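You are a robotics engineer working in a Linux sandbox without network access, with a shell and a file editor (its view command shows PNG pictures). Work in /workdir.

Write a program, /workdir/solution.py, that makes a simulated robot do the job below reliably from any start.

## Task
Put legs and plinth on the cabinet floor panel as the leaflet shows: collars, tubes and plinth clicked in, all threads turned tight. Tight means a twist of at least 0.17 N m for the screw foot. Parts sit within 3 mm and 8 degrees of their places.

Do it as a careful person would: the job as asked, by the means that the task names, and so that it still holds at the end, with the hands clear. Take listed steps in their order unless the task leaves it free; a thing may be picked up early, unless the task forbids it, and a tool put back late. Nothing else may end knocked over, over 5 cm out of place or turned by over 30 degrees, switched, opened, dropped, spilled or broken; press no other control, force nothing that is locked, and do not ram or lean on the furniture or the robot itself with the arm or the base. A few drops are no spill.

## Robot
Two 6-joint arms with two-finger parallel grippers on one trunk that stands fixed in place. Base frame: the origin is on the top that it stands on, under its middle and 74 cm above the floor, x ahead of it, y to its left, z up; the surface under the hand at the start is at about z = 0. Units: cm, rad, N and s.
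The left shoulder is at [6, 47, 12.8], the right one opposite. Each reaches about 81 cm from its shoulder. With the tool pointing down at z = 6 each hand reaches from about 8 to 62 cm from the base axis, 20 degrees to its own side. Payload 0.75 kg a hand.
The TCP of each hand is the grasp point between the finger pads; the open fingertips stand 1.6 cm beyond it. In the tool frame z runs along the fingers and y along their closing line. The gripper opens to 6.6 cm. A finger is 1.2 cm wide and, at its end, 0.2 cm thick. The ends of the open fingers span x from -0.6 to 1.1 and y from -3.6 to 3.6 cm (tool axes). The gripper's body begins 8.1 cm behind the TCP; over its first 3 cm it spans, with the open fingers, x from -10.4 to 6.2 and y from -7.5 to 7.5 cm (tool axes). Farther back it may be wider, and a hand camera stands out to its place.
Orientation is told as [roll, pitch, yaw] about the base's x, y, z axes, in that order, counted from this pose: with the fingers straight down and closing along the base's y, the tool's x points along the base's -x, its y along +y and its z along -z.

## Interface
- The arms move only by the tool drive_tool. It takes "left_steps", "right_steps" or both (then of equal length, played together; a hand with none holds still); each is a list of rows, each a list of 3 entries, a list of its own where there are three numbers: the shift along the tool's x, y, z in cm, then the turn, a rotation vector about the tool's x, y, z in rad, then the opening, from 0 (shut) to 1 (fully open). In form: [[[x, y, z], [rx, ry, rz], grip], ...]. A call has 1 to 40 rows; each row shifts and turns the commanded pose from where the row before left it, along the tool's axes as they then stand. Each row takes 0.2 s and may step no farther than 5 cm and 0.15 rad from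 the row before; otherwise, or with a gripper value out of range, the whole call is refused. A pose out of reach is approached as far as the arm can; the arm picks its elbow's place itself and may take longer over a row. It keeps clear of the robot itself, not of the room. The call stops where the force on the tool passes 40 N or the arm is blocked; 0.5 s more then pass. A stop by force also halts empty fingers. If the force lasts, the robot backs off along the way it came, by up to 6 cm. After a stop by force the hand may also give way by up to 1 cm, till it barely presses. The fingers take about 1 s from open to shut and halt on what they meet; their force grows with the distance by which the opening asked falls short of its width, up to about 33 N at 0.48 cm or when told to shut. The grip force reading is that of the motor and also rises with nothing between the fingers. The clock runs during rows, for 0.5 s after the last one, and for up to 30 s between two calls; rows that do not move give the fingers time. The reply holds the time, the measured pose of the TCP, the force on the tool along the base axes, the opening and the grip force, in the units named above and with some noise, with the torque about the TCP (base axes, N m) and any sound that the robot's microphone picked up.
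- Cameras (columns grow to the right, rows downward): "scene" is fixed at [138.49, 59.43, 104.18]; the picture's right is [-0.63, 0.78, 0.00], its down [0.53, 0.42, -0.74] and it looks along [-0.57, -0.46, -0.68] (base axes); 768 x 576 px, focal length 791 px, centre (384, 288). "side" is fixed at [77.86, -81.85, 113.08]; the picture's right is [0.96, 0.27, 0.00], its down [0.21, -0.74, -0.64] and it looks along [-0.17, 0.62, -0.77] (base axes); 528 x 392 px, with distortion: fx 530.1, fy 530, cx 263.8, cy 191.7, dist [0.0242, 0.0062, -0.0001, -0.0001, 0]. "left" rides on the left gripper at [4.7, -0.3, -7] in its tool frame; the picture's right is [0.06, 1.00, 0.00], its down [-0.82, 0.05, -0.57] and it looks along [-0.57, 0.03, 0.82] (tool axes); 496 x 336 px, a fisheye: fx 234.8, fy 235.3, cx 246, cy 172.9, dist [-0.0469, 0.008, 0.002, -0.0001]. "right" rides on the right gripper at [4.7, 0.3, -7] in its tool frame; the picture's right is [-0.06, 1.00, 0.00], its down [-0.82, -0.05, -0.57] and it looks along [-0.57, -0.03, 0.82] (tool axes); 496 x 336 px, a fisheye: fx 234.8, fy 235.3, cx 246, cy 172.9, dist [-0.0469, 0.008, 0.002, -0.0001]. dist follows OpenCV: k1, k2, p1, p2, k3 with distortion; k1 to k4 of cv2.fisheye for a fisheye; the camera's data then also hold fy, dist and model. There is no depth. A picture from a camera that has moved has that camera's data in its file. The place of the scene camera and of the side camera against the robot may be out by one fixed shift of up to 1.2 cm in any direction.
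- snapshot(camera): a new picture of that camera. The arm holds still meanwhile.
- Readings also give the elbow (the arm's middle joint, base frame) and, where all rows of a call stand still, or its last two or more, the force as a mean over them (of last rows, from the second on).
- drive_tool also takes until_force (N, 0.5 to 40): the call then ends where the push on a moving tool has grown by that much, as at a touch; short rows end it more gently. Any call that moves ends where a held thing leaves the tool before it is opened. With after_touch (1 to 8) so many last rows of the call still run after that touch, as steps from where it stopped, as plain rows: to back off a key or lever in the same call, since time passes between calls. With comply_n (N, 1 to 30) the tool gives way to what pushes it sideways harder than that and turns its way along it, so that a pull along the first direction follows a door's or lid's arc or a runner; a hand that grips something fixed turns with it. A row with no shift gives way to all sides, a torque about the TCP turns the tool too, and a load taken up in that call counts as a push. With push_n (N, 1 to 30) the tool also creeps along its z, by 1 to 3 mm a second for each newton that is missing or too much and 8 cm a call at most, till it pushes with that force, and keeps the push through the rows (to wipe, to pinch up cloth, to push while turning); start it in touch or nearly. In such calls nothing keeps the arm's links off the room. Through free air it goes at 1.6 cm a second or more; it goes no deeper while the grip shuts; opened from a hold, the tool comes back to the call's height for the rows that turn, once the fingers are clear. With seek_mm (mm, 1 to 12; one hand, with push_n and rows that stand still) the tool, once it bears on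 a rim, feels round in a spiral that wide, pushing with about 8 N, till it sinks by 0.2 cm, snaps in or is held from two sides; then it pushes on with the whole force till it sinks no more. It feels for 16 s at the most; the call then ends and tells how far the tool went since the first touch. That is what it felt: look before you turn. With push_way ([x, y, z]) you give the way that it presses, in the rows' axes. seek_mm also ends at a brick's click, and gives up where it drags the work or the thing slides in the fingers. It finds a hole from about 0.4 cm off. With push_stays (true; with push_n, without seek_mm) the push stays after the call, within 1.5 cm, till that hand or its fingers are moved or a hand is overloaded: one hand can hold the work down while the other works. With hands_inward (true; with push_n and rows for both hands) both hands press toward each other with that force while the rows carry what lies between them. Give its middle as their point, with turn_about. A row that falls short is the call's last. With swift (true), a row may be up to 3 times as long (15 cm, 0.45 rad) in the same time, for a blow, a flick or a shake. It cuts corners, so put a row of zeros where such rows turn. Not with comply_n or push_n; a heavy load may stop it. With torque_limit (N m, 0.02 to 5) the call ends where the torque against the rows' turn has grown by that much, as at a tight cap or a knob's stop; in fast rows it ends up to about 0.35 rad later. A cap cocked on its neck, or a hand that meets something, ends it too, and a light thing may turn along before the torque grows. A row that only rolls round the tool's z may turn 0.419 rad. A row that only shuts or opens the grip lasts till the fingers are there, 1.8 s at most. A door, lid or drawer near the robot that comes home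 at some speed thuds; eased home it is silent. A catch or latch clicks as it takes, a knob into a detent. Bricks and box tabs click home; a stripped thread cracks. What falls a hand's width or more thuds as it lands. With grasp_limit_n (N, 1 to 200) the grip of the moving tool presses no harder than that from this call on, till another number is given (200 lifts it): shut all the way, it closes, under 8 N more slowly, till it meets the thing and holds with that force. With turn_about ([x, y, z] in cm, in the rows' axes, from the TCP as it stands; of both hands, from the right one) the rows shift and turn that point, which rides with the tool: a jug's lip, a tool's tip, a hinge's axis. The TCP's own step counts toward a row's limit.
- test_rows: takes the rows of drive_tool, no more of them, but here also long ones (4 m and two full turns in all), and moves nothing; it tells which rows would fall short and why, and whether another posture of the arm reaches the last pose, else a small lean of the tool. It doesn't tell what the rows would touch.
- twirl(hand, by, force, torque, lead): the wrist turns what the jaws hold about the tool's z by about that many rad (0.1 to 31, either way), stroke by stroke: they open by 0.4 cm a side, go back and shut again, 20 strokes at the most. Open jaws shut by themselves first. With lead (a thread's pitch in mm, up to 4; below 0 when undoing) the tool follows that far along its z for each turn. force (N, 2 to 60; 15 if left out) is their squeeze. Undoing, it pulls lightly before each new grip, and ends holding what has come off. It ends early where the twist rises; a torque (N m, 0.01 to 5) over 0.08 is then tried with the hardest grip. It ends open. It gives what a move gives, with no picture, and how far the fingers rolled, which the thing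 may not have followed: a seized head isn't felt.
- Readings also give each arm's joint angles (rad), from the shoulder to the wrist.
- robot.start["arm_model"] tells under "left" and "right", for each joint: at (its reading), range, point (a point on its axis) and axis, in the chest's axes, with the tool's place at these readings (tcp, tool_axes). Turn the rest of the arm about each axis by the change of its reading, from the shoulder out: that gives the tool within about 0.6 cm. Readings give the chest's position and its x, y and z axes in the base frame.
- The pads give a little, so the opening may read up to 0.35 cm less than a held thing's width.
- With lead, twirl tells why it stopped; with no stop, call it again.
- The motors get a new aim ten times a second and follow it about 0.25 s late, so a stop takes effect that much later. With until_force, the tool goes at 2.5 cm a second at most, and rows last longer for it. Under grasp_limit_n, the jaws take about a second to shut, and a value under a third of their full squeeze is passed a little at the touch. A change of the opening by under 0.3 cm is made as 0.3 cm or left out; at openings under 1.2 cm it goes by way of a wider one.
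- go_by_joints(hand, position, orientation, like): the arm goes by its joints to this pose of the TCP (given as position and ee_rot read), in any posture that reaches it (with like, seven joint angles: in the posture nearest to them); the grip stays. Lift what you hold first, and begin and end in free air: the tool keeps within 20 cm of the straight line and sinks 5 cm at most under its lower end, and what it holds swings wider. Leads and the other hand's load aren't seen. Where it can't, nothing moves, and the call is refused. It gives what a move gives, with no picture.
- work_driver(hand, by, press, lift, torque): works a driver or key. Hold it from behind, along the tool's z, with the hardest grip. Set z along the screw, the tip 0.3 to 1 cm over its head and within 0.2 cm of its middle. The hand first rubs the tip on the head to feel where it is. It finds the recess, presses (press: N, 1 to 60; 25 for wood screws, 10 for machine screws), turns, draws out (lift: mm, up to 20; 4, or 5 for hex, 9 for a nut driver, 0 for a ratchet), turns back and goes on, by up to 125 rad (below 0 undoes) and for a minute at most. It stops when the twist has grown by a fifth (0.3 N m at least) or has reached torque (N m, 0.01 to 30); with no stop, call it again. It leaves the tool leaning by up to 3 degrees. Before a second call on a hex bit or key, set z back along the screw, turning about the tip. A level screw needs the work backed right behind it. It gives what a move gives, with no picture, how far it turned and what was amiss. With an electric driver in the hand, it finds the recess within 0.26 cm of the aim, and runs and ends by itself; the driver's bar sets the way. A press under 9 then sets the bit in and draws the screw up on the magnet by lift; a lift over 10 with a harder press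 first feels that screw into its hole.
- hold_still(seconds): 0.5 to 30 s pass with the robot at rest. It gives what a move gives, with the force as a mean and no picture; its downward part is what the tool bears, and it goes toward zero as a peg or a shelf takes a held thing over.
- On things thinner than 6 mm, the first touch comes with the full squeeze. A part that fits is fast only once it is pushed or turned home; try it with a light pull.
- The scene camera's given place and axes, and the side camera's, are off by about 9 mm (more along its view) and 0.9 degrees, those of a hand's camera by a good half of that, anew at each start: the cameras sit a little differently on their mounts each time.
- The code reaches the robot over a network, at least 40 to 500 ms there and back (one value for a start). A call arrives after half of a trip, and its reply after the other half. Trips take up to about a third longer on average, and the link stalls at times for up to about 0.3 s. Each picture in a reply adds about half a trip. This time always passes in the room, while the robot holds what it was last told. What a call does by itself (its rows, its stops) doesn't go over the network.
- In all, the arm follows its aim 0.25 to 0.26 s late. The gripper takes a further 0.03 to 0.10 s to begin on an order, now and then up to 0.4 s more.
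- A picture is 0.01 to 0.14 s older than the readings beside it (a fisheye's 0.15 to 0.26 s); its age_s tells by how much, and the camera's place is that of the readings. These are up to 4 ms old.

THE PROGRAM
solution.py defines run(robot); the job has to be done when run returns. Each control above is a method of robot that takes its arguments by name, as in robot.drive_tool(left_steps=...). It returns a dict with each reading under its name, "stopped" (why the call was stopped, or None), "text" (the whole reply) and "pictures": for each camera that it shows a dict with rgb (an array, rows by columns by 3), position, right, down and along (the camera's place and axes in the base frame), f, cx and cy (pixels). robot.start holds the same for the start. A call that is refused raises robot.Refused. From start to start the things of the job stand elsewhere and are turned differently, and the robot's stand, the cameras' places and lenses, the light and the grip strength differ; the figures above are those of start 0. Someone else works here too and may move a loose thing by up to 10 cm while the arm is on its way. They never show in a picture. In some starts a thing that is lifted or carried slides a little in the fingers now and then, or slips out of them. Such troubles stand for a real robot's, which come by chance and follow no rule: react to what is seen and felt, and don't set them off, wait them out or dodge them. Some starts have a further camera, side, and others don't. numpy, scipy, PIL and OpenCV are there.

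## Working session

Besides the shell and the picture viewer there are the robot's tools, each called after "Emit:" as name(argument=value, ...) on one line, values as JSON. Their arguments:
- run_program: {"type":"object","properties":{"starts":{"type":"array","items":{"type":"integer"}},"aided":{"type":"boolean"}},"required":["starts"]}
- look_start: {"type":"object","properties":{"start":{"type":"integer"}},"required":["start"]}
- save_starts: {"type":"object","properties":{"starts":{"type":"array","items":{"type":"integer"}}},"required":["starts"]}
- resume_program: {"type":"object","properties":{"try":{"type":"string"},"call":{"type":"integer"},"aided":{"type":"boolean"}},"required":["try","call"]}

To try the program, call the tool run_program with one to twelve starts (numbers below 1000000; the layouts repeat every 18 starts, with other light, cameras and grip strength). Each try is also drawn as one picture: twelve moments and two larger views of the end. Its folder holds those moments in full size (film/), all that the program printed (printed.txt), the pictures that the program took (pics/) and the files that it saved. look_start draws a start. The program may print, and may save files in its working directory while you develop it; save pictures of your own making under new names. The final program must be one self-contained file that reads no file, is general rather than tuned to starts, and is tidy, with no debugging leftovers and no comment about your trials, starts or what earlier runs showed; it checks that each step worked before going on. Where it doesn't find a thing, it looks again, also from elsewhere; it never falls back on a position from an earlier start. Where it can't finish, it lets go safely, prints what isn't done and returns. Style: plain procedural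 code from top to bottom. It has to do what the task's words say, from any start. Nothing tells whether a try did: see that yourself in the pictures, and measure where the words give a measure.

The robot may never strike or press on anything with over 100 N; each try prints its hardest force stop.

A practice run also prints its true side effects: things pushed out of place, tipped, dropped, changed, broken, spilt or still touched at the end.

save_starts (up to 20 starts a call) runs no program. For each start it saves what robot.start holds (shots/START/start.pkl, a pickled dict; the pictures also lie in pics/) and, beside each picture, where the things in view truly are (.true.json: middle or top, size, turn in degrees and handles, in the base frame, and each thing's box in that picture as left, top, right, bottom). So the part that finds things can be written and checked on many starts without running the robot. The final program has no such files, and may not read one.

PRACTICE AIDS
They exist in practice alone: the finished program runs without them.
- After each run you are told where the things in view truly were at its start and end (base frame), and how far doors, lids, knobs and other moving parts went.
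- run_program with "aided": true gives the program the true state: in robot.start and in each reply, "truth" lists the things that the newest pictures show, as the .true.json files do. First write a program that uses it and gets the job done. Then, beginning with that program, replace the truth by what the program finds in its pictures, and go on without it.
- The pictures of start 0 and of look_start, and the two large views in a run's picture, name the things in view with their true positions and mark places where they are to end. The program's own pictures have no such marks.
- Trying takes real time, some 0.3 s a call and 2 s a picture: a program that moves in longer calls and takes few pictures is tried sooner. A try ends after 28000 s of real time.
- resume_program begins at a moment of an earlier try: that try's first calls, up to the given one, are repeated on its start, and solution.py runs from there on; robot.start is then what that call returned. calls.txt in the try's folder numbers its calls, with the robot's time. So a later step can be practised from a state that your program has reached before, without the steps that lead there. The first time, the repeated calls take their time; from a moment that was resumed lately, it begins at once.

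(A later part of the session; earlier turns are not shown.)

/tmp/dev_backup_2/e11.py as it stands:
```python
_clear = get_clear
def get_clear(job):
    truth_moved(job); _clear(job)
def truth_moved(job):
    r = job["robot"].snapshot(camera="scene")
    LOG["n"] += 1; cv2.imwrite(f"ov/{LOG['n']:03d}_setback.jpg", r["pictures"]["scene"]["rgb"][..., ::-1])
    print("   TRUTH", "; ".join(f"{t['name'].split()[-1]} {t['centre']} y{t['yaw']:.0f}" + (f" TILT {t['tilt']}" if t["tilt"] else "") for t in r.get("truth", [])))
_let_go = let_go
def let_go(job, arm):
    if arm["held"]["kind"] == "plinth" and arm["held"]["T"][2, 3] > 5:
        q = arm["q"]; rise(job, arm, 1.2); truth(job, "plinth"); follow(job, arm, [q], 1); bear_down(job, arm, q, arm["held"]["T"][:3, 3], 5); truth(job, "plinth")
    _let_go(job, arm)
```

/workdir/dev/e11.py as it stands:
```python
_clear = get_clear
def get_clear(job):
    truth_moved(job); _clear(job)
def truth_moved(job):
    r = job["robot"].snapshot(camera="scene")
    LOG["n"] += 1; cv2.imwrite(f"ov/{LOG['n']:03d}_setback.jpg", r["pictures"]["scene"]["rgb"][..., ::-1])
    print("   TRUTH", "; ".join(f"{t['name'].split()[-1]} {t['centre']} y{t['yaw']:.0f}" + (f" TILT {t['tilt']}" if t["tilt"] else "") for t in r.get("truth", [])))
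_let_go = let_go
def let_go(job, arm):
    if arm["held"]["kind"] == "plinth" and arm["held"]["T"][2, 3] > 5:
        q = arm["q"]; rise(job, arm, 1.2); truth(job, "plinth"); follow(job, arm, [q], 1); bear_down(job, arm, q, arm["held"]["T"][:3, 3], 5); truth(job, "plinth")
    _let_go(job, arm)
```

```bash
cd /workdir; for s in 10 13; do echo == $s; awk '/CARRY t=.* right foot/{f=1} /CARRY t=1[0-9][0-9][0-9].* left foot/{if(f)exit} f' runs/022_start$s/log.txt | grep -v "trim\|shows\|found\|TRUTH\|CHECKP\|refit" | cut -c1-200 | head -75; done
```

```text
== 10
CARRY t=806.8 right foot [55.29  3.33  2.71] -> [65.01 -8.91  8.6 ] {'cost': 1.56, 'tilt': 0.9, 'from': 1.05, 'to': 0.65}
  look #112 t=816.2 seen [318. 256.] change [ 0.03 -0.01 -0.02] [0.1 0.1 0. ] gain 1.60
  look #113 t=818.7 seen [258. 233.] change [0.02 0.01 0.01] [ 0. -0.  0.] gain 0.99
  look #114 t=820.9 seen [159. 131.] change [0.01 0.01 0.  ] [0. 0. 0.] gain 0.90
  took foot 5.01 [54. 32.] [2.86 0.   2.89]
  look #115 t=828.9 seen [101. 100.] change [0.02 0.03 0.02] [-0. -0.  0.] gain 1.25
  landed foot [ 0.08  0.01 -1.51 -0.01  0.03  0.01]
  lowered [ 0.18  0.02 -0.06  0.    0.01  0.  ]
  lowered [ 0.19  0.04 -0.06  0.    0.01 -0.  ]
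  strokes right 1.0 [1.18 0.53]
  look #117 t=847.3 seen [121. 113.] change [-0.01  0.    0.02] [-0.1 -0.   0. ] gain 1.31
  height 0.895 panel [-0.13 -0.12] 0.1
  stroke 6 5.12 [-0.06, 0.27, -0.02] [-0.25 -0.08 -0.07]
  stroke 6 5.08 [0.36, -0.26, 0.1] [-0.18 -0.02 -0.07]
  stroke 6 5.04 [0.34, -0.26, 0.12] [-0.28 -0.08 -0.14]
  stroke 6 5.04 [0.38, -0.28, 0.07] [-0.23 -0.04  0.02]
  stroke 6 4.93 [0.37, -0.28, 0.1] [-0.28 -0.04  0.04]
  stroke 6 4.77 [0.09, 0.2, 0.0] [-0.34  0.01  0.08]
  stroke 6 4.71 [0.06, 0.21, 0.04] [-0.47  0.12 -0.11]
  look #119 t=906.7 seen [105.  99.] change [0.02 0.04 0.04] [-0.  -0.1  0. ] gain 1.05
  height 0.725 panel [-0.48 -0.71] -0.9
  stroke 6 4.84 [0.25, -0.25, 0.06] [-0.34 -0.03  0.12]
  stroke 6 4.78 [0.32, -0.29, 0.12] [-0.38  0.02  0.  ]
  stroke 6 4.71 [0.42, -0.24, 0.16] [-0.37  0.1  -0.07]
  stroke 6 4.64 [0.42, -0.24, 0.15] [-0.41  0.2  -0.09]
  stroke 6 4.54 [0.11, 0.02, 0.06] [-0.47  0.31 -0.01]
Setback: the fingers have no hold of a foot.
  look #122 t=954.7 seen [690. 604.] change [-0.2   0.49  0.71] [-0.1 -1.   0.4] gain 1.37
  look #123 t=959.0 seen [385. 350.] change [-0.03 -0.02  0.03] [0.1 0.1 0.1] gain 1.46
  look #124 t=963.2 seen [279. 221.] change [-0.01  0.06  0.04] [ 0. -0. -0.] gain 1.39
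  look #125 t=969.4 seen [350. 335.] change [ 0.   -0.01 -0.01] [-0.   0.1 -0.1] gain 1.11
  look #126 t=973.8 seen [275. 248.] change [-0.01 -0.01  0.  ] [-0.  -0.1 -0. ] gain 1.38
  look #127 t=976.7 seen [692. 603.] change [-0.14  0.31  0.4 ] [-0.  -0.9  0.4] gain 1.37
  strokes right 0.8 [ 1.25 -0.06]
  look #128 t=982.8 seen [120. 105.] change [0.   0.02 0.17] [-0.2  0.   0. ] gain 1.41
  height 0.689 panel [-1.32 -1.72] -3.9
  stroke 6 5.04 [0.33, -0.15, 0.29] [-0.61  0.31  0.07]
  stroke 6 4.91 [0.2, -0.2, 0.28] [-0.76  0.52  0.31]
  stroke 6 4.78 [0.04, 0.06, 0.02] [-0.85  0.71  0.24]
  stroke 6 4.65 [0.29, -0.2, 0.34] [-1.03  1.05  0.13]
  look #130 t=1031.3 seen [117.  96.] change [ 0.02  0.02 -0.  ] [ 0. -0.  0.] gain 1.05
  height 0.304 panel [-1.56 -2.  ] -4.7
  stroke 6 4.77 [0.23, -0.14, 0.36] [-0.93  0.88 -0.01]
  stroke 6 4.68 [0.33, -0.19, 0.35] [-1.12  1.17  0.23]
  stroke 6 4.64 [0.34, -0.21, 0.37] [-1.18  1.4   0.16]
  stroke 6 4.39 [-0.24, 0.45, -0.13] [-1.57  1.67  0.04]
Setback: the fingers have no hold of a foot.
  look #133 t=1087.7 seen [688. 585.] change [-0.26  0.28  0.42] [-0.  -1.   0.3] gain 1.39
  look #134 t=1092.1 seen [444. 407.] change [ 0.   -0.02  0.03] [0.  0.  0.1] gain 1.58
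  look #135 t=1096.2 seen [280. 224.] change [0.   0.02 0.02] [ 0. -0. -0.] gain 1.54
  look #136 t=1102.4 seen [390. 358.] change [-0.06 -0.01 -0.07] [ 0.   0.1 -0.1] gain 1.17
  look #137 t=1106.8 seen [303. 277.] change [ 0.   -0.02 -0.  ] [ 0. -0. -0.] gain 1.35
  look #138 t=1109.7 seen [688. 583.] change [-0.19  0.34  0.5 ] [-0.1 -1.   0.4] gain 1.38
  strokes right 0.7000000000000001 [ 1.21 -0.1 ]
  look #139 t=1115.7 seen [122.  93.] change [ 0.01  0.02 -0.01] [-0.1 -0.   0. ] gain 1.21
  height 0.283 panel [-2.28 -3.03] -7.0
  stroke 6 5.12 [0.07, -0.03, 0.25] [-0.51  0.15 -0.28]
  stroke 6 5.1 [0.23, -0.17, 0.31] [-0.6   0.18 -0.24]
  stroke 6 5.11 [0.21, -0.14, 0.32] [-0.47  0.16 -0.2 ]
  stroke 6 5.1 [0.25, -0.19, 0.37] [-0.64  0.22 -0.18]
  look #141 t=1163.0 seen [166. 148.] change [-0.13  0.03  0.08] [-0.1  0.1 -0.2] gain 1.39
  height 0.096 panel [-2.16 -3.01] -6.4
  stroke 6 5.08 [0.25, -0.16, 0.35] [-0.66  0.25 -0.19]
  stroke 6 5.1 [0.27, -0.2, 0.34] [-0.57  0.27 -0.16]
  look #143 t=1186.3 seen [164. 153.] change [ 0.03  0.   -0.04] [ 0.  -0.1  0. ] gain 1.23
  height 0.038 panel [-2.03 -3.08] -6.1
  stroke 0 6.6 [0.26, -0.26, 0.1] [-0.51  0.06 -0.26]
  stroke 14 4.62 [0.17, 0.02, 0.34] [-0.56  0.08 -0.18]
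  stroke 14 3.64 [0.12, -0.01, 0.16] [-0.89  0.32 -0.55]
Setback: the fingers have no hold of a foot.
  look #146 t=1212.2 seen [686. 573.] change [-0.36  0.27  0.44] [-0.  -1.   0.3] gain 1.39
  look #147 t=1216.5 seen [460. 418.] change [-0.02 -0.02  0.01] [0.  0.  0.1] gain 1.62
  look #148 t=1220.7 seen [310. 248.] change [-0.01  0.01 -0.  ] [ 0.   0.  -0.1] gain 1.38
  look #149 t=1227.0 seen [363. 333.] change [ 0.03 -0.03  0.01] [0.1 0.  0. ] gain 1.22
  look #150 t=1231.4 seen [299. 273.] change [-0.04 -0.01  0.02] [ 0.1 -0.1  0. ] gain 1.57
== 13
CARRY t=739.3 right foot [55.43  5.32  2.71] -> [64.76 -7.26  8.6 ] {'cost': 1.02, 'tilt': 0.9, 'from': 1.05, 'to': 0.65}
  look #105 t=748.8 seen [325. 274.] change [-0.01 -0.   -0.04] [0.1 0.  0. ] gain 1.38
  look #106 t=751.1 seen [307. 274.] change [-0.    0.01  0.01] [ 0.  -0.1 -0. ] gain 0.93
  look #107 t=753.2 seen [225. 191.] change [0.01 0.01 0.01] [ 0. -0. -0.] gain 0.85
  fill foot [51.76 24.76] 809 796
  took foot 4.99 [51.76 24.76] [ 2.94 -0.    2.96]
  look #108 t=762.4 seen [102.  91.] change [0.03 0.03 0.06] [ 0. -0.  0.] gain 1.19
  landed foot [ 0.05  0.03 -0.92 -0.01  0.01 -0.  ]
  lowered [ 0.07  0.05  0.25  0.   -0.    0.  ]
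  lowered [ 0.07  0.01  0.01  0.   -0.    0.  ]
  strokes right 1.0 [1.18 0.53]
  look #110 t=779.0 seen [143. 125.] change [-0.    0.   -0.02] [-0.1 -0.   0. ] gain 1.25
  height 0.9 panel [-0.12 -0.1 ] -0.4
  stroke 6 5.11 [-0.17, 0.34, -0.03] [-0.1   0.05  0.11]
  stroke 6 5.11 [0.36, -0.21, 0.09] [-0.07  0.09  0.2 ]
  stroke 6 5.06 [0.34, -0.22, 0.13] [-0.11  0.1   0.18]
  stroke 6 5.06 [0.41, -0.23, 0.08] [-0.12  0.13  0.2 ]
  stroke 6 5.06 [-0.07, 0.25, -0.03] [-0.17  0.11  0.29]
  stroke 6 4.99 [0.33, -0.13, 0.14] [-0.2   0.12  0.37]
  stroke 6 4.95 [0.16, -0.02, 0.06] [-0.25  0.16  0.25]
  look #112 t=837.4 seen [139. 134.] change [ 0.02  0.03 -0.03] [-0.1 -0.   0. ] gain 0.90
  height 0.524 panel [-0.35 -0.49] -1.2
  stroke 6 5.06 [0.29, -0.24, 0.09] [-0.06  0.08  0.18]
  stroke 6 5.04 [0.38, -0.22, 0.15] [-0.15  0.09  0.1 ]
  stroke 6 4.95 [0.33, -0.25, 0.07] [-0.13  0.15  0.37]
  drive t 867.4 [64.1  -7.59 12.44] F [-24.6, -11.7, 0.2] w 4.78 stopped in row 19 (right hand): the held thing left the tool; the commanded pose is now th []
  stroke 6 4.78 [-0.02, -0.18, -0.2] [ 0.04 -0.15  0.71]
Setback: the fingers have no hold of a foot.
  look #115 t=875.8 seen [483. 405.] change [-0.93  2.01 -1.64] [-1.3  0.   0.4] gain 1.44
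  look #116 t=879.9 seen [426. 385.] change [-0.02 -0.01  0.04] [ 0.  -0.   0.1] gain 1.38
  look #117 t=884.0 seen [309. 245.] change [0.02 0.04 0.04] [ 0. -0.  0.] gain 1.16
  look #118 t=890.2 seen [368. 336.] change [-0.03  0.    0.05] [-0.1  0.1 -0.1] gain 1.03
  look #119 t=894.5 seen [224. 184.] change [-0.02 -0.02  0.03] [ 0.1 -0.   0. ] gain 1.41
  look #120 t=897.4 seen [485. 408.] change [-0.8   2.07 -2.  ] [-1.2  0.1  0.5] gain 1.43
  strokes right 0.8 [1.15 0.1 ]
  look #121 t=903.7 seen [140. 121.] change [ 0.    0.01 -0.  ] [-0. -0. -0.] gain 1.27
  height 0.523 panel [-0.73 -0.9 ] -2.2
  stroke 6 5.06 [0.27, -0.11, 0.21] [-0.15  0.18  0.17]
  stroke 6 5.08 [0.34, -0.17, 0.23] [-0.13  0.2   0.06]
  stroke 6 5.13 [0.19, -0.29, 0.22] [-0.1   0.23  0.1 ]
  stroke 6 5.06 [0.37, -0.13, 0.25] [-0.14  0.32 -0.02]
  look #123 t=945.0 seen [174. 168.] change [-0.03  0.03  0.04] [-0.1  0.  -0.1] gain 0.92
  height 0.353 panel [-0.93 -1.  ] -2.8
  stroke 6 5.06 [0.35, -0.22, 0.27] [-0.12  0.15 -0.03]
  stroke 6 5.11 [0.36, -0.11, 0.23] [-0.1   0.18 -0.09]
  stroke 6 5.11 [0.32, -0.12, 0.21] [-0.13  0.23 -0.16]
  stroke 6 5.06 [0.35, -0.17, 0.23] [-0.17  0.23 -0.12]
  look #125 t=985.4 seen [179. 167.] change [-0.02  0.02  0.03] [-0.1  0.  -0.1] gain 1.05
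  height 0.165 panel [-1.05 -1.06] -3.0
  stroke 6 5.06 [0.32, -0.15, 0.26] [-0.15  0.14 -0.06]
  stroke 6 5.08 [0.31, -0.14, 0.27] [-0.18  0.19 -0.08]
  stroke 6 5.06 [0.3, -0.14, 0.53] [-0.11  0.2  -0.13]
  stroke 6 5.11 [0.26, -0.15, 0.52] [-0.05  0.23 -0.18]
  look #127 t=1023.5 seen [179. 164.] change [0.   0.01 0.02] [-0.  0. -0.] gain 0.86
  height 0.032 panel [-1.11 -1.11] -3.3
  stroke 0 6.6 [0.29, -0.24, 0.16] [-0.02 -0.   -0.08]
  stroke 14 5.08 [0.29, -0.21, 0.62] [ 0.02  0.12 -0.16]
  stroke 14 5.08 [0.33, -0.15, 0.62] [-0.06  0.08 -0.14]
  look #129 t=1044.2 seen [175. 158.] change [-0.    0.01 -0.  ] [-0.  0. -0.] gain 1.19
  height 0.019 panel [-1.16 -1.13] -3.5
  tight 14 [0.46 0.46]
```

```bash
cd /workdir; ls; ls dev; wc -l dev/p*.py dev/devtools.py dev/e11.py; cat dev/build.sh; ls runs | tail -20
```

```text
dev
pics
runs
shots
solution.py
start0
an1.py
an10.py
an11.py
an12.py
an2.py
an3.py
an4.py
an5.py
an6.py
an7.py
an8.py
an9.py
ba.py
build.sh
cp.sh
devtools.py
dv.py
e1.py
e10.py
e11.py
e2.py
e3.py
e4.py
e5.py
e6.py
e7.py
e8.py
e9.py
explore2.py
fing.py
holes0.py
mont.py
off.py
p1_geom.py
p2_kin.py
p3_shapes.py
p4_fit.py
p4b_find.py
p5_arm.py
p6_move.py
p7_plan.py
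p8_steps.py
p9_job.py
parts.py
plot.py
seq.py
sub.py
summ.py
t1.py
t10.py
t11.py
t12.py
t13.py
t14.py
t15.py
t2.py
t3.py
t4.py
t5.py
t6.py
t7.py
t8.py
t9.py
  123 dev/p1_geom.py
   47 dev/p2_kin.py
  196 dev/p3_shapes.py
  188 dev/p4_fit.py
  164 dev/p4b_find.py
  161 dev/p5_arm.py
  197 dev/p6_move.py
  162 dev/p7_plan.py
  329 dev/p8_steps.py
  127 dev/p9_job.py
   37 dev/parts.py
   23 dev/plot.py
  108 dev/devtools.py
   12 dev/e11.py
 1874 total
#!/bin/bash
# usage: build.sh experiment.py  -> solution.py with the development helpers
cd /workdir; cat dev/p[0-9]*.py dev/devtools.py $1 > solution.py; python3 -c "import ast;ast.parse(open('solution.py').read())"
018_start4
018_start7
019_start7
020_start12
021_start0
021_start10
021_start13
021_start15
021_start20
021_start5
021_start58
021_start7
022_start0
022_start10
022_start13
022_start15
022_start20
022_start5
022_start58
022_start7
```

```bash
cd /workdir/dev; cat p1_geom.py p2_kin.py p3_shapes.py
```

```text
import itertools

import numpy as np
import cv2
from scipy.spatial import ConvexHull
from scipy.spatial.transform import Rotation

# ---------------------------------------------------------------- poses (cm, rad)

UP = np.array([0.0, 0.0, 1.0])
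TOOL_DOWN = np.diag([-1.0, 1.0, -1.0])


def unit(v):
    return v / (np.linalg.norm(v, axis=-1, keepdims=True) + 1e-12)


def rot(w):
    return Rotation.from_rotvec(np.asarray(w, float)).as_matrix()


def rotvec(R):
    return Rotation.from_matrix(R).as_rotvec()


def pose(p=(0, 0, 0), R=None):
    T = np.eye(4)
    T[:3, 3] = p
    if R is not None:
        T[:3, :3] = R
    return T


def inv(T):
    return np.linalg.inv(T)


def frame(p, axes):
    """The pose at p whose axes are nearest to the three given ones."""
    u, _, vt = np.linalg.svd(np.array(axes, float).T)
    return pose(p, u @ vt)


def put(T, P):
    return np.asarray(P, float) @ T[:3, :3].T + T[:3, 3]


def nudged(T, d):
    """T shifted by d[:3] and turned about its own origin by d[3:], both in the outer frame."""
    return pose(T[:3, 3] + d[:3], rot(d[3:]) @ T[:3, :3])


def shifted(T, d):
    return pose(T[:3, 3] + np.asarray(d, float), T[:3, :3])


def gap(A, B):
    """The nudge that takes pose B to pose A."""
    return np.r_[A[:3, 3] - B[:3, 3], rotvec(A[:3, :3] @ B[:3, :3].T)]


def yaw_of(T):
    return np.arctan2(T[1, 0], T[0, 0])


def lean_of(T):
    return np.arccos(np.clip(T[2, 2], -1, 1))


def wrap(a):
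    return (a + np.pi) % (2 * np.pi) - np.pi


# ---------------------------------------------------------------- cameras

def camera_pose(pic):
    return frame(pic["position"], [pic["right"], pic["down"], pic["along"]])


def bend(pic, r):
    """Distance from the picture's centre, in focal lengths, of a ray at angle r to the axis."""
    k = pic.get("dist", np.zeros(5))
    if pic.get("model") == "fisheye":
        s = r * r
        return r * (1 + s * (k[0] + s * (k[1] + s * (k[2] + s * k[3]))))
    t = np.tan(np.minimum(r, 1.2))
    return t * (1 + t * t * (k[0] + t * t * k[1]))


def project(pic, P):
    """Pixels of points given in the camera's frame."""
    rho = np.hypot(P[..., 0], P[..., 1]) + 1e-9
    s = bend(pic, np.minimum(np.arctan2(rho, P[..., 2]), 1.7)) / rho
    return np.stack([pic["cx"] - 0.5 + pic["f"] * s * P[..., 0],
                     pic["cy"] - 0.5 + pic.get("fy", pic["f"]) * s * P[..., 1]], -1)


def rays(pic, uv):
    """Unit rays in the camera's frame through pixels."""
    x = (uv[..., 0] + 0.5 - pic["cx"]) / pic["f"]
    y = (uv[..., 1] + 0.5 - pic["cy"]) / pic.get("fy", pic["f"])
    d = np.hypot(x, y) + 1e-9
    table = np.linspace(0, 1.5 if pic.get("model") == "fisheye" else 1.1, 1500)
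    r = np.interp(d, bend(pic, table), table)
    return np.stack([np.sin(r) * x / d, np.sin(r) * y / d, np.cos(r)], -1)


def in_picture(pic, uv, margin=3):
    h, w = pic["rgb"].shape[:2]
    ok = (uv[..., 0] > margin) & (uv[..., 0] < w - 1 - margin) & (uv[..., 1] > margin) & (uv[..., 1] < h - 1 - margin)
    if pic.get("model") == "fisheye":
        ok &= np.hypot(uv[..., 0] - pic["cx"], uv[..., 1] - pic["cy"]) < 0.5 * w - 3 - margin
    return ok


def pixel_grid(pic, step):
    h, w = pic["rgb"].shape[:2]
    return np.stack(np.meshgrid(np.arange((step - 1) / 2, w, step), np.arange((step - 1) / 2, h, step)), -1)


def sample(image, uv):
    m = np.ascontiguousarray(uv, np.float32)
    return cv2.remap(image, m, None, cv2.INTER_LINEAR, borderMode=cv2.BORDER_REPLICATE)

# ---------------------------------------------------------------- the arms' kinematics

JOINTS = [0, 1, 3, 4, 5, 6]


def arm_from_model(model, chest):
    points = put(chest, np.array(model["point"])[JOINTS])
    axes = unit(np.array(model["axis"])[JOINTS] @ chest[:3, :3].T)
    return {"at": np.array(model["at"])[JOINTS], "range": np.array(model["range"])[JOINTS],
            "points": points, "axes": axes, "tool": chest @ frame(model["tcp"], model["tool_axes"])}


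def forward(arm, q):
    """The tool's pose and its Jacobian at joint angles q."""
    T = np.eye(4)
    points, axes = [], []
    for point, axis, R in zip(arm["points"], arm["axes"], rot(arm["axes"] * (q - arm["at"])[:, None])):
        points.append(put(T, point))
        axes.append(T[:3, :3] @ axis)
        T = T @ pose(point - R @ point, R)
    T = T @ arm["tool"]
    axes = np.array(axes)
    return T, np.vstack([np.cross(axes, T[:3, 3] - np.array(points)).T, axes.T])


def inverse(arm, T, q):
    """Joint angles near q for a tool pose, and how far they fall short of it."""
    scale = np.array([1, 1, 1, 20, 20, 20.0])
    for _ in range(60):
        now, J = forward(arm, q)
        e = gap(T, now) * scale
        if np.linalg.norm(e) < 1e-3:
            break
        J = J * scale[:, None]
        step = np.linalg.solve(J.T @ J + 0.3 * np.eye(6), J.T @ e)
        q = np.clip(q + step * min(1, 0.3 / (np.abs(step).max() + 1e-9)), arm["range"][:, 0], arm["range"][:, 1])
        q[[2, 4]] = np.maximum(q[[2, 4]], [0.25, 0.05])
    return q, np.linalg.norm(e)


def read_pose(reply, hand):
    return pose(reply[hand + "_position"], Rotation.from_euler("xyz", reply[hand + "_ee_rot"]).as_matrix() @ TOOL_DOWN)


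def read_joints(reply, hand):
    return np.array(reply[hand + "_joint angles"], float)[JOINTS]

# ---------------------------------------------------------------- shapes of the kit's parts and of the fingers

ROOM, FINGER, BLACK, WHITE, STRIPE, MAT, WOOD, BLUE, CREAM, TABLE, SHADE = range(11)
COLOURS = np.array([[140, 132, 120], [35, 35, 35], [32, 32, 33], [232, 232, 232], [155, 165, 185], [100, 107, 120],
                    [135, 95, 45], [105, 113, 132], [200, 195, 175], [195, 192, 183], [125, 120, 103]], float)


def ring(r, z0, z1, colour, bore=0.0):
    return {"r": r, "z": (z0, z1), "bore": bore, "colour": colour}


def hull(points, colour, traced=True):
    """A convex solid: its faces' planes and its sharp edges."""
    h = ConvexHull(np.array(points, float))
    edges = [h.points[np.delete(h.simplices[i], k)] for i in range(len(h.simplices))
             for k, j in enumerate(h.neighbors[i]) if i < j and h.equations[i, :3] @ h.equations[j, :3] < 0.999]
    return {"planes": np.unique(h.equations.round(5), axis=0), "edges": edges if traced else [], "colour": colour,
            "low": h.min_bound, "high": h.max_bound, "z": (h.min_bound[2], h.max_bound[2])}


def box(x, y, z, colour, traced=True):
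    return hull([(a, b, c) for a in x for b in y for c in z], colour, traced)


# The panel's frame: origin in the middle of its upper face, -x toward the edge marked for the plinth.
HOLES = np.array([[-3.5, -13.5, 0], [6.0, -13.5, 0], [-3.5, 13.5, 0], [6.0, 13.5, 0]])
HOLE_RADIUS = 1.72
PANEL_TOP = 2.7
MAT_TOP = 0.9
IN_STAND = np.array([-15.1, 0, 0.9])

# A part's origin is the middle of its underside; the plinth's lies between the tips of its two hooks.
SHAPES = {
    "panel": [dict(box((-10.5, 10.5), (-19, 19), (-1.8, 0), WOOD), top=WHITE, patch=((-9.8, -18.7), (-8.4, 18.7), STRIPE), holes=HOLES)],
    "board": [box((-19.7, 11.3), (-40, 40), (-2.7, -2.0), WOOD), box((-19.48, 11.08), (-39.78, 39.78), (-2.6, -1.8), MAT),
              box((-28, 13), (-55, 55), (-3, -2.7), TABLE, False)]
             + [box((-18.2, -4.0), (y - 2, y + 2), (-1.8, -0.4), WOOD) for y in (26.2, 35.2)]
             + [box(x, (y - 1.5, y + 1.5), (-1.8, 0.4), WOOD) for y in (-8, 8) for x in ((-19.3, -17.93), (-16.67, -15.3))],
    "collar": [ring(1.66, 0, 1.0, BLACK), ring(2.79, 1.0, 1.38, BLACK), ring(2.13, 1.38, 3.36, BLACK)],
    "tube": [ring(1.665, 0, 8.14, BLACK)],
    "foot": [ring(1.17, 0, 2.9, BLACK), ring(2.55, 2.9, 4.0, BLACK)],
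    "clip": [dict(ring(2.24, 0, 1.6, SHADE, 1.75), top=CREAM), dict(box((-2.6, -2.1), (-0.55, 0.55), (0, 1.6), SHADE), top=CREAM),
             dict(box((-4.2, -2.6), (-0.8, 0.8), (0, 1.6), SHADE), top=CREAM, patch=((-3.85, -0.45), (-2.95, 0.45), SHADE))],
    "plinth": [dict(box((-2.8, -1.6), (-19, 19), (-2.7, 6.5), BLUE), top=STRIPE)]
              + [box(x, (y - w, y + w), z, ROOM, False) for y in (-13.5, 13.5)
                 for x, w, z in (((-1.6, -1.5), 1.2, (0.9, 3.5)), ((-1.5, 0.4), 0.5, (1.4, 1.9)), ((-0.35, 0.35), 0.35, (0, 1.4)))],
}


# The leaflet stands beyond the board's plinth side; the hands keep out of these steps of room.
LEAFLET_ROOM = [box((-55, x), (-26, 26), (-3, z), ROOM) for x, z in ((-24.5, 6), (-30, 15), (-36, 24))]


def thing(kind, T):
    return {"kind": kind, "T": T, "shape": SHAPES[kind]}


def colour_at(solid, P):
    """The colours at points on a solid whose upper face differs from its sides and may bear a patch and holes."""
    colour = np.full(len(P), solid["top"])
    if "patch" in solid:
        low, high, patch = solid["patch"]
        colour[((P[:, :2] > low) & (P[:, :2] < high)).all(1)] = patch
    for hole in solid.get("holes", []):
        colour[np.linalg.norm(P - hole, axis=1) < HOLE_RADIUS] = solid["colour"]
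    colour[P[:, 2] < solid["z"][1] - 1e-3] = solid["colour"]
    return colour


def cast(things, origin, directions):
    """For rays from one point: the distance, colour and number of the first thing that each meets."""
    n = len(directions)
    depth, colour, owner = np.full(n, 1e4), np.full(n, ROOM), np.full(n, -1)
    with np.errstate(divide="ignore", invalid="ignore"):
        for k, t in enumerate(things):
            o = (origin - t["T"][:3, 3]) @ t["T"][:3, :3]
            d = directions @ t["T"][:3, :3] + 1e-12
            for s in t["shape"]:
                if "planes" in s:
                    slope = d @ s["planes"][:, :3].T
                    at = -(s["planes"][:, :3] @ o + s["planes"][:, 3]) / slope
                    near = np.where(slope < 0, at, -1e9).max(1)
                    far = np.where(slope > 0, at, 1e9).min(1)
                else:
                    a, b = d[:, 0] ** 2 + d[:, 1] ** 2, d[:, :2] @ o[:2]
                    root = np.sqrt(b * b - a * (o[:2] @ o[:2] - s["r"] ** 2))
                    z0, z1 = (s["z"][0] - o[2]) / d[:, 2], (s["z"][1] - o[2]) / d[:, 2]
                    near = np.maximum((-b - root) / a, np.minimum(z0, z1))
                    far = np.minimum((-b + root) / a, np.maximum(z0, z1))
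                    if s["bore"]:
                        root = np.sqrt(b * b - a * (o[:2] @ o[:2] - s["bore"] ** 2))
                        near = np.where((near > (-b - root) / a) & (near < (-b + root) / a), (-b + root) / a, near)
                hit = (near < far) & (near > 0) & (near < depth)
                depth[hit], colour[hit], owner[hit] = near[hit], s["colour"], k
                if "top" in s:
                    colour[hit] = colour_at(s, o + d[hit] * near[hit, None])
    return depth, colour, owner


def render(pic, C, things, uv):
    """What the camera at C should show at some pixels: distances, colours and the things' numbers."""
    return [a.reshape(uv.shape[:-1]) for a in cast(things, C[:3, 3], rays(pic, uv.reshape(-1, 2)) @ C[:3, :3].T)]


def line_points(a, b, step):
    a, b = np.array(a, float), np.array(b, float)
    n = max(2, int(np.linalg.norm(b - a) / step))
    return np.hstack([a + (b - a) * ((np.arange(n) + 0.5) / n)[:, None], np.tile(unit(b - a), (n, 1))])


def circle_points(centre, r, step):
    a = np.linspace(0, 2 * np.pi, max(16, int(2 * np.pi * r / step)), endpoint=False)
    return np.c_[centre + r * np.c_[np.cos(a), np.sin(a), 0 * a], -np.sin(a), np.cos(a), 0 * a]


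def outline(t, eye):
    """Points and directions, in the thing's own frame, along the lines where it may show an edge."""
    o = put(inv(t["T"]), eye)
    step = {"panel": 0.7, "board": 0.7, "plinth": 0.3, "clip": 0.18}.get(t["kind"], 0.25)
    out = [np.zeros((0, 6))]
    for s in t["shape"]:
        if "planes" in s:
            out += [line_points(a, b, step) for a, b in s["edges"]]
        else:
            out += [circle_points([0, 0, z], r, step) for z in s["z"] for r in (s["r"], s["bore"]) if r]
            if np.hypot(o[0], o[1]) > s["r"]:
                for side in (-1, 1):
                    a = np.arctan2(o[1], o[0]) + side * np.arccos(s["r"] / np.hypot(o[0], o[1]))
                    x, y = s["r"] * np.cos(a), s["r"] * np.sin(a)
                    out.append(line_points([x, y, s["z"][0]], [x, y, s["z"][1]], step))
        out += [circle_points(hole, HOLE_RADIUS, 0.25) for hole in s.get("holes", [])]
        if "patch" in s:
            (x0, y0), (x1, y1), _ = s["patch"]
            corners = [(x, y, s["z"][1]) for x, y in ((x0, y0), (x1, y0), (x1, y1), (x0, y1))]
            out += [line_points(corners[i - 1], corners[i], step) for i in range(4)]
    return np.vstack(out)


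def finger_shape(side):
    tip = [(x, side * y, 1.63) for x in (-0.17, 0.82) for y in (0, 0.18)]
    root = [(x, side * y, -3) for x in (-1.79, 1.75) for y in (0.44, 2.16)]
    blade = hull(tip + root, FINGER, False)
    blade["edges"] = [np.array(e) for e in ((tip[0], tip[2]), (tip[0], root[0]), (tip[3], root[3]))]
    heel = [(x, side * y, z) for y in (0.4, 3.6) for x, z in ((-2, -3), (1.8, -3), (2.7, -4.4), (2.7, -6), (1.8, -8), (-3.2, -8))]
    return [blade, hull(heel, FINGER, False)]


FINGERS = {side: finger_shape(side) for side in (-1, 1)}


def fingers(tool, width):
    return [{"kind": "finger", "T": tool @ pose([0, side * width / 2, 0]), "shape": FINGERS[side]} for side in (-1, 1)]


def surface_points(points, step):
    """Points about `step` apart on the faces of the convex hull of some points."""
    h = ConvexHull(np.array(points, float))
    out = []
    for a, b, c in h.points[h.simplices]:
        n = int(max(np.linalg.norm(b - a), np.linalg.norm(c - a), np.linalg.norm(c - b)) / step) + 1
        out += [a + (b - a) * i / n + (c - a) * j / n for i in range(n + 1) for j in range(n + 1 - i)]
    out = np.array(out)
    return out[np.unique(np.round(out / step), axis=0, return_index=True)[1]]


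def box_points(x, y, z, step):
    return surface_points([(a, b, c) for a in x for b in y for c in z], step)


BLADE_POINTS = surface_points([(x, y, 1.63) for x in (-0.2, 0.85) for y in (0, 0.25)]
                              + [(x, y, -3) for x in (-1.8, 1.8) for y in (0.4, 2.2)], 0.7)
HEEL_POINTS = box_points((-2.6, 2.6), (0.3, 2.5), (-8.1, -3.4), 1.1)
BODY_POINTS = np.vstack([box_points((-3.5, 2.7), (-7.5, 7.5), (-13, -8.1), 1.6), box_points((2.7, 6.2), (-1.8, 1.8), (-10, -5.8), 1.2),
                         box_points((-10.4, -3.5), (-2.5, 2.5), (-14, -8.1), 2.0), box_points((-3.5, 3.5), (-3.5, 3.5), (-23, -13), 2.5)])


def hand_points(width, blades=True):
    finger = (np.vstack([BLADE_POINTS, HEEL_POINTS]) if blades else HEEL_POINTS) + [0, width / 2, 0]
    return np.vstack([finger, finger * [1, -1, 1], BODY_POINTS])


def distance(things, P):
    """How far each point is from the nearest of the things; less than zero inside."""
    least = np.full(P.shape[:-1], 1e3)
    for t in things:
        p = (P - t["T"][:3, 3]) @ t["T"][:3, :3]
        for s in t["shape"]:
            if "planes" in s:
                d = np.maximum(s["low"] - p, p - s["high"])
            else:
                r = np.hypot(p[..., 0], p[..., 1])
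                d = np.stack([np.maximum(r - s["r"], s["bore"] - r) if s["bore"] else r - s["r"],
                              np.maximum(s["z"][0] - p[..., 2], p[..., 2] - s["z"][1])], -1)
            least = np.minimum(least, np.sqrt((np.maximum(d, 0) ** 2).sum(-1)) + np.minimum(d.max(-1), 0))
    return least
```

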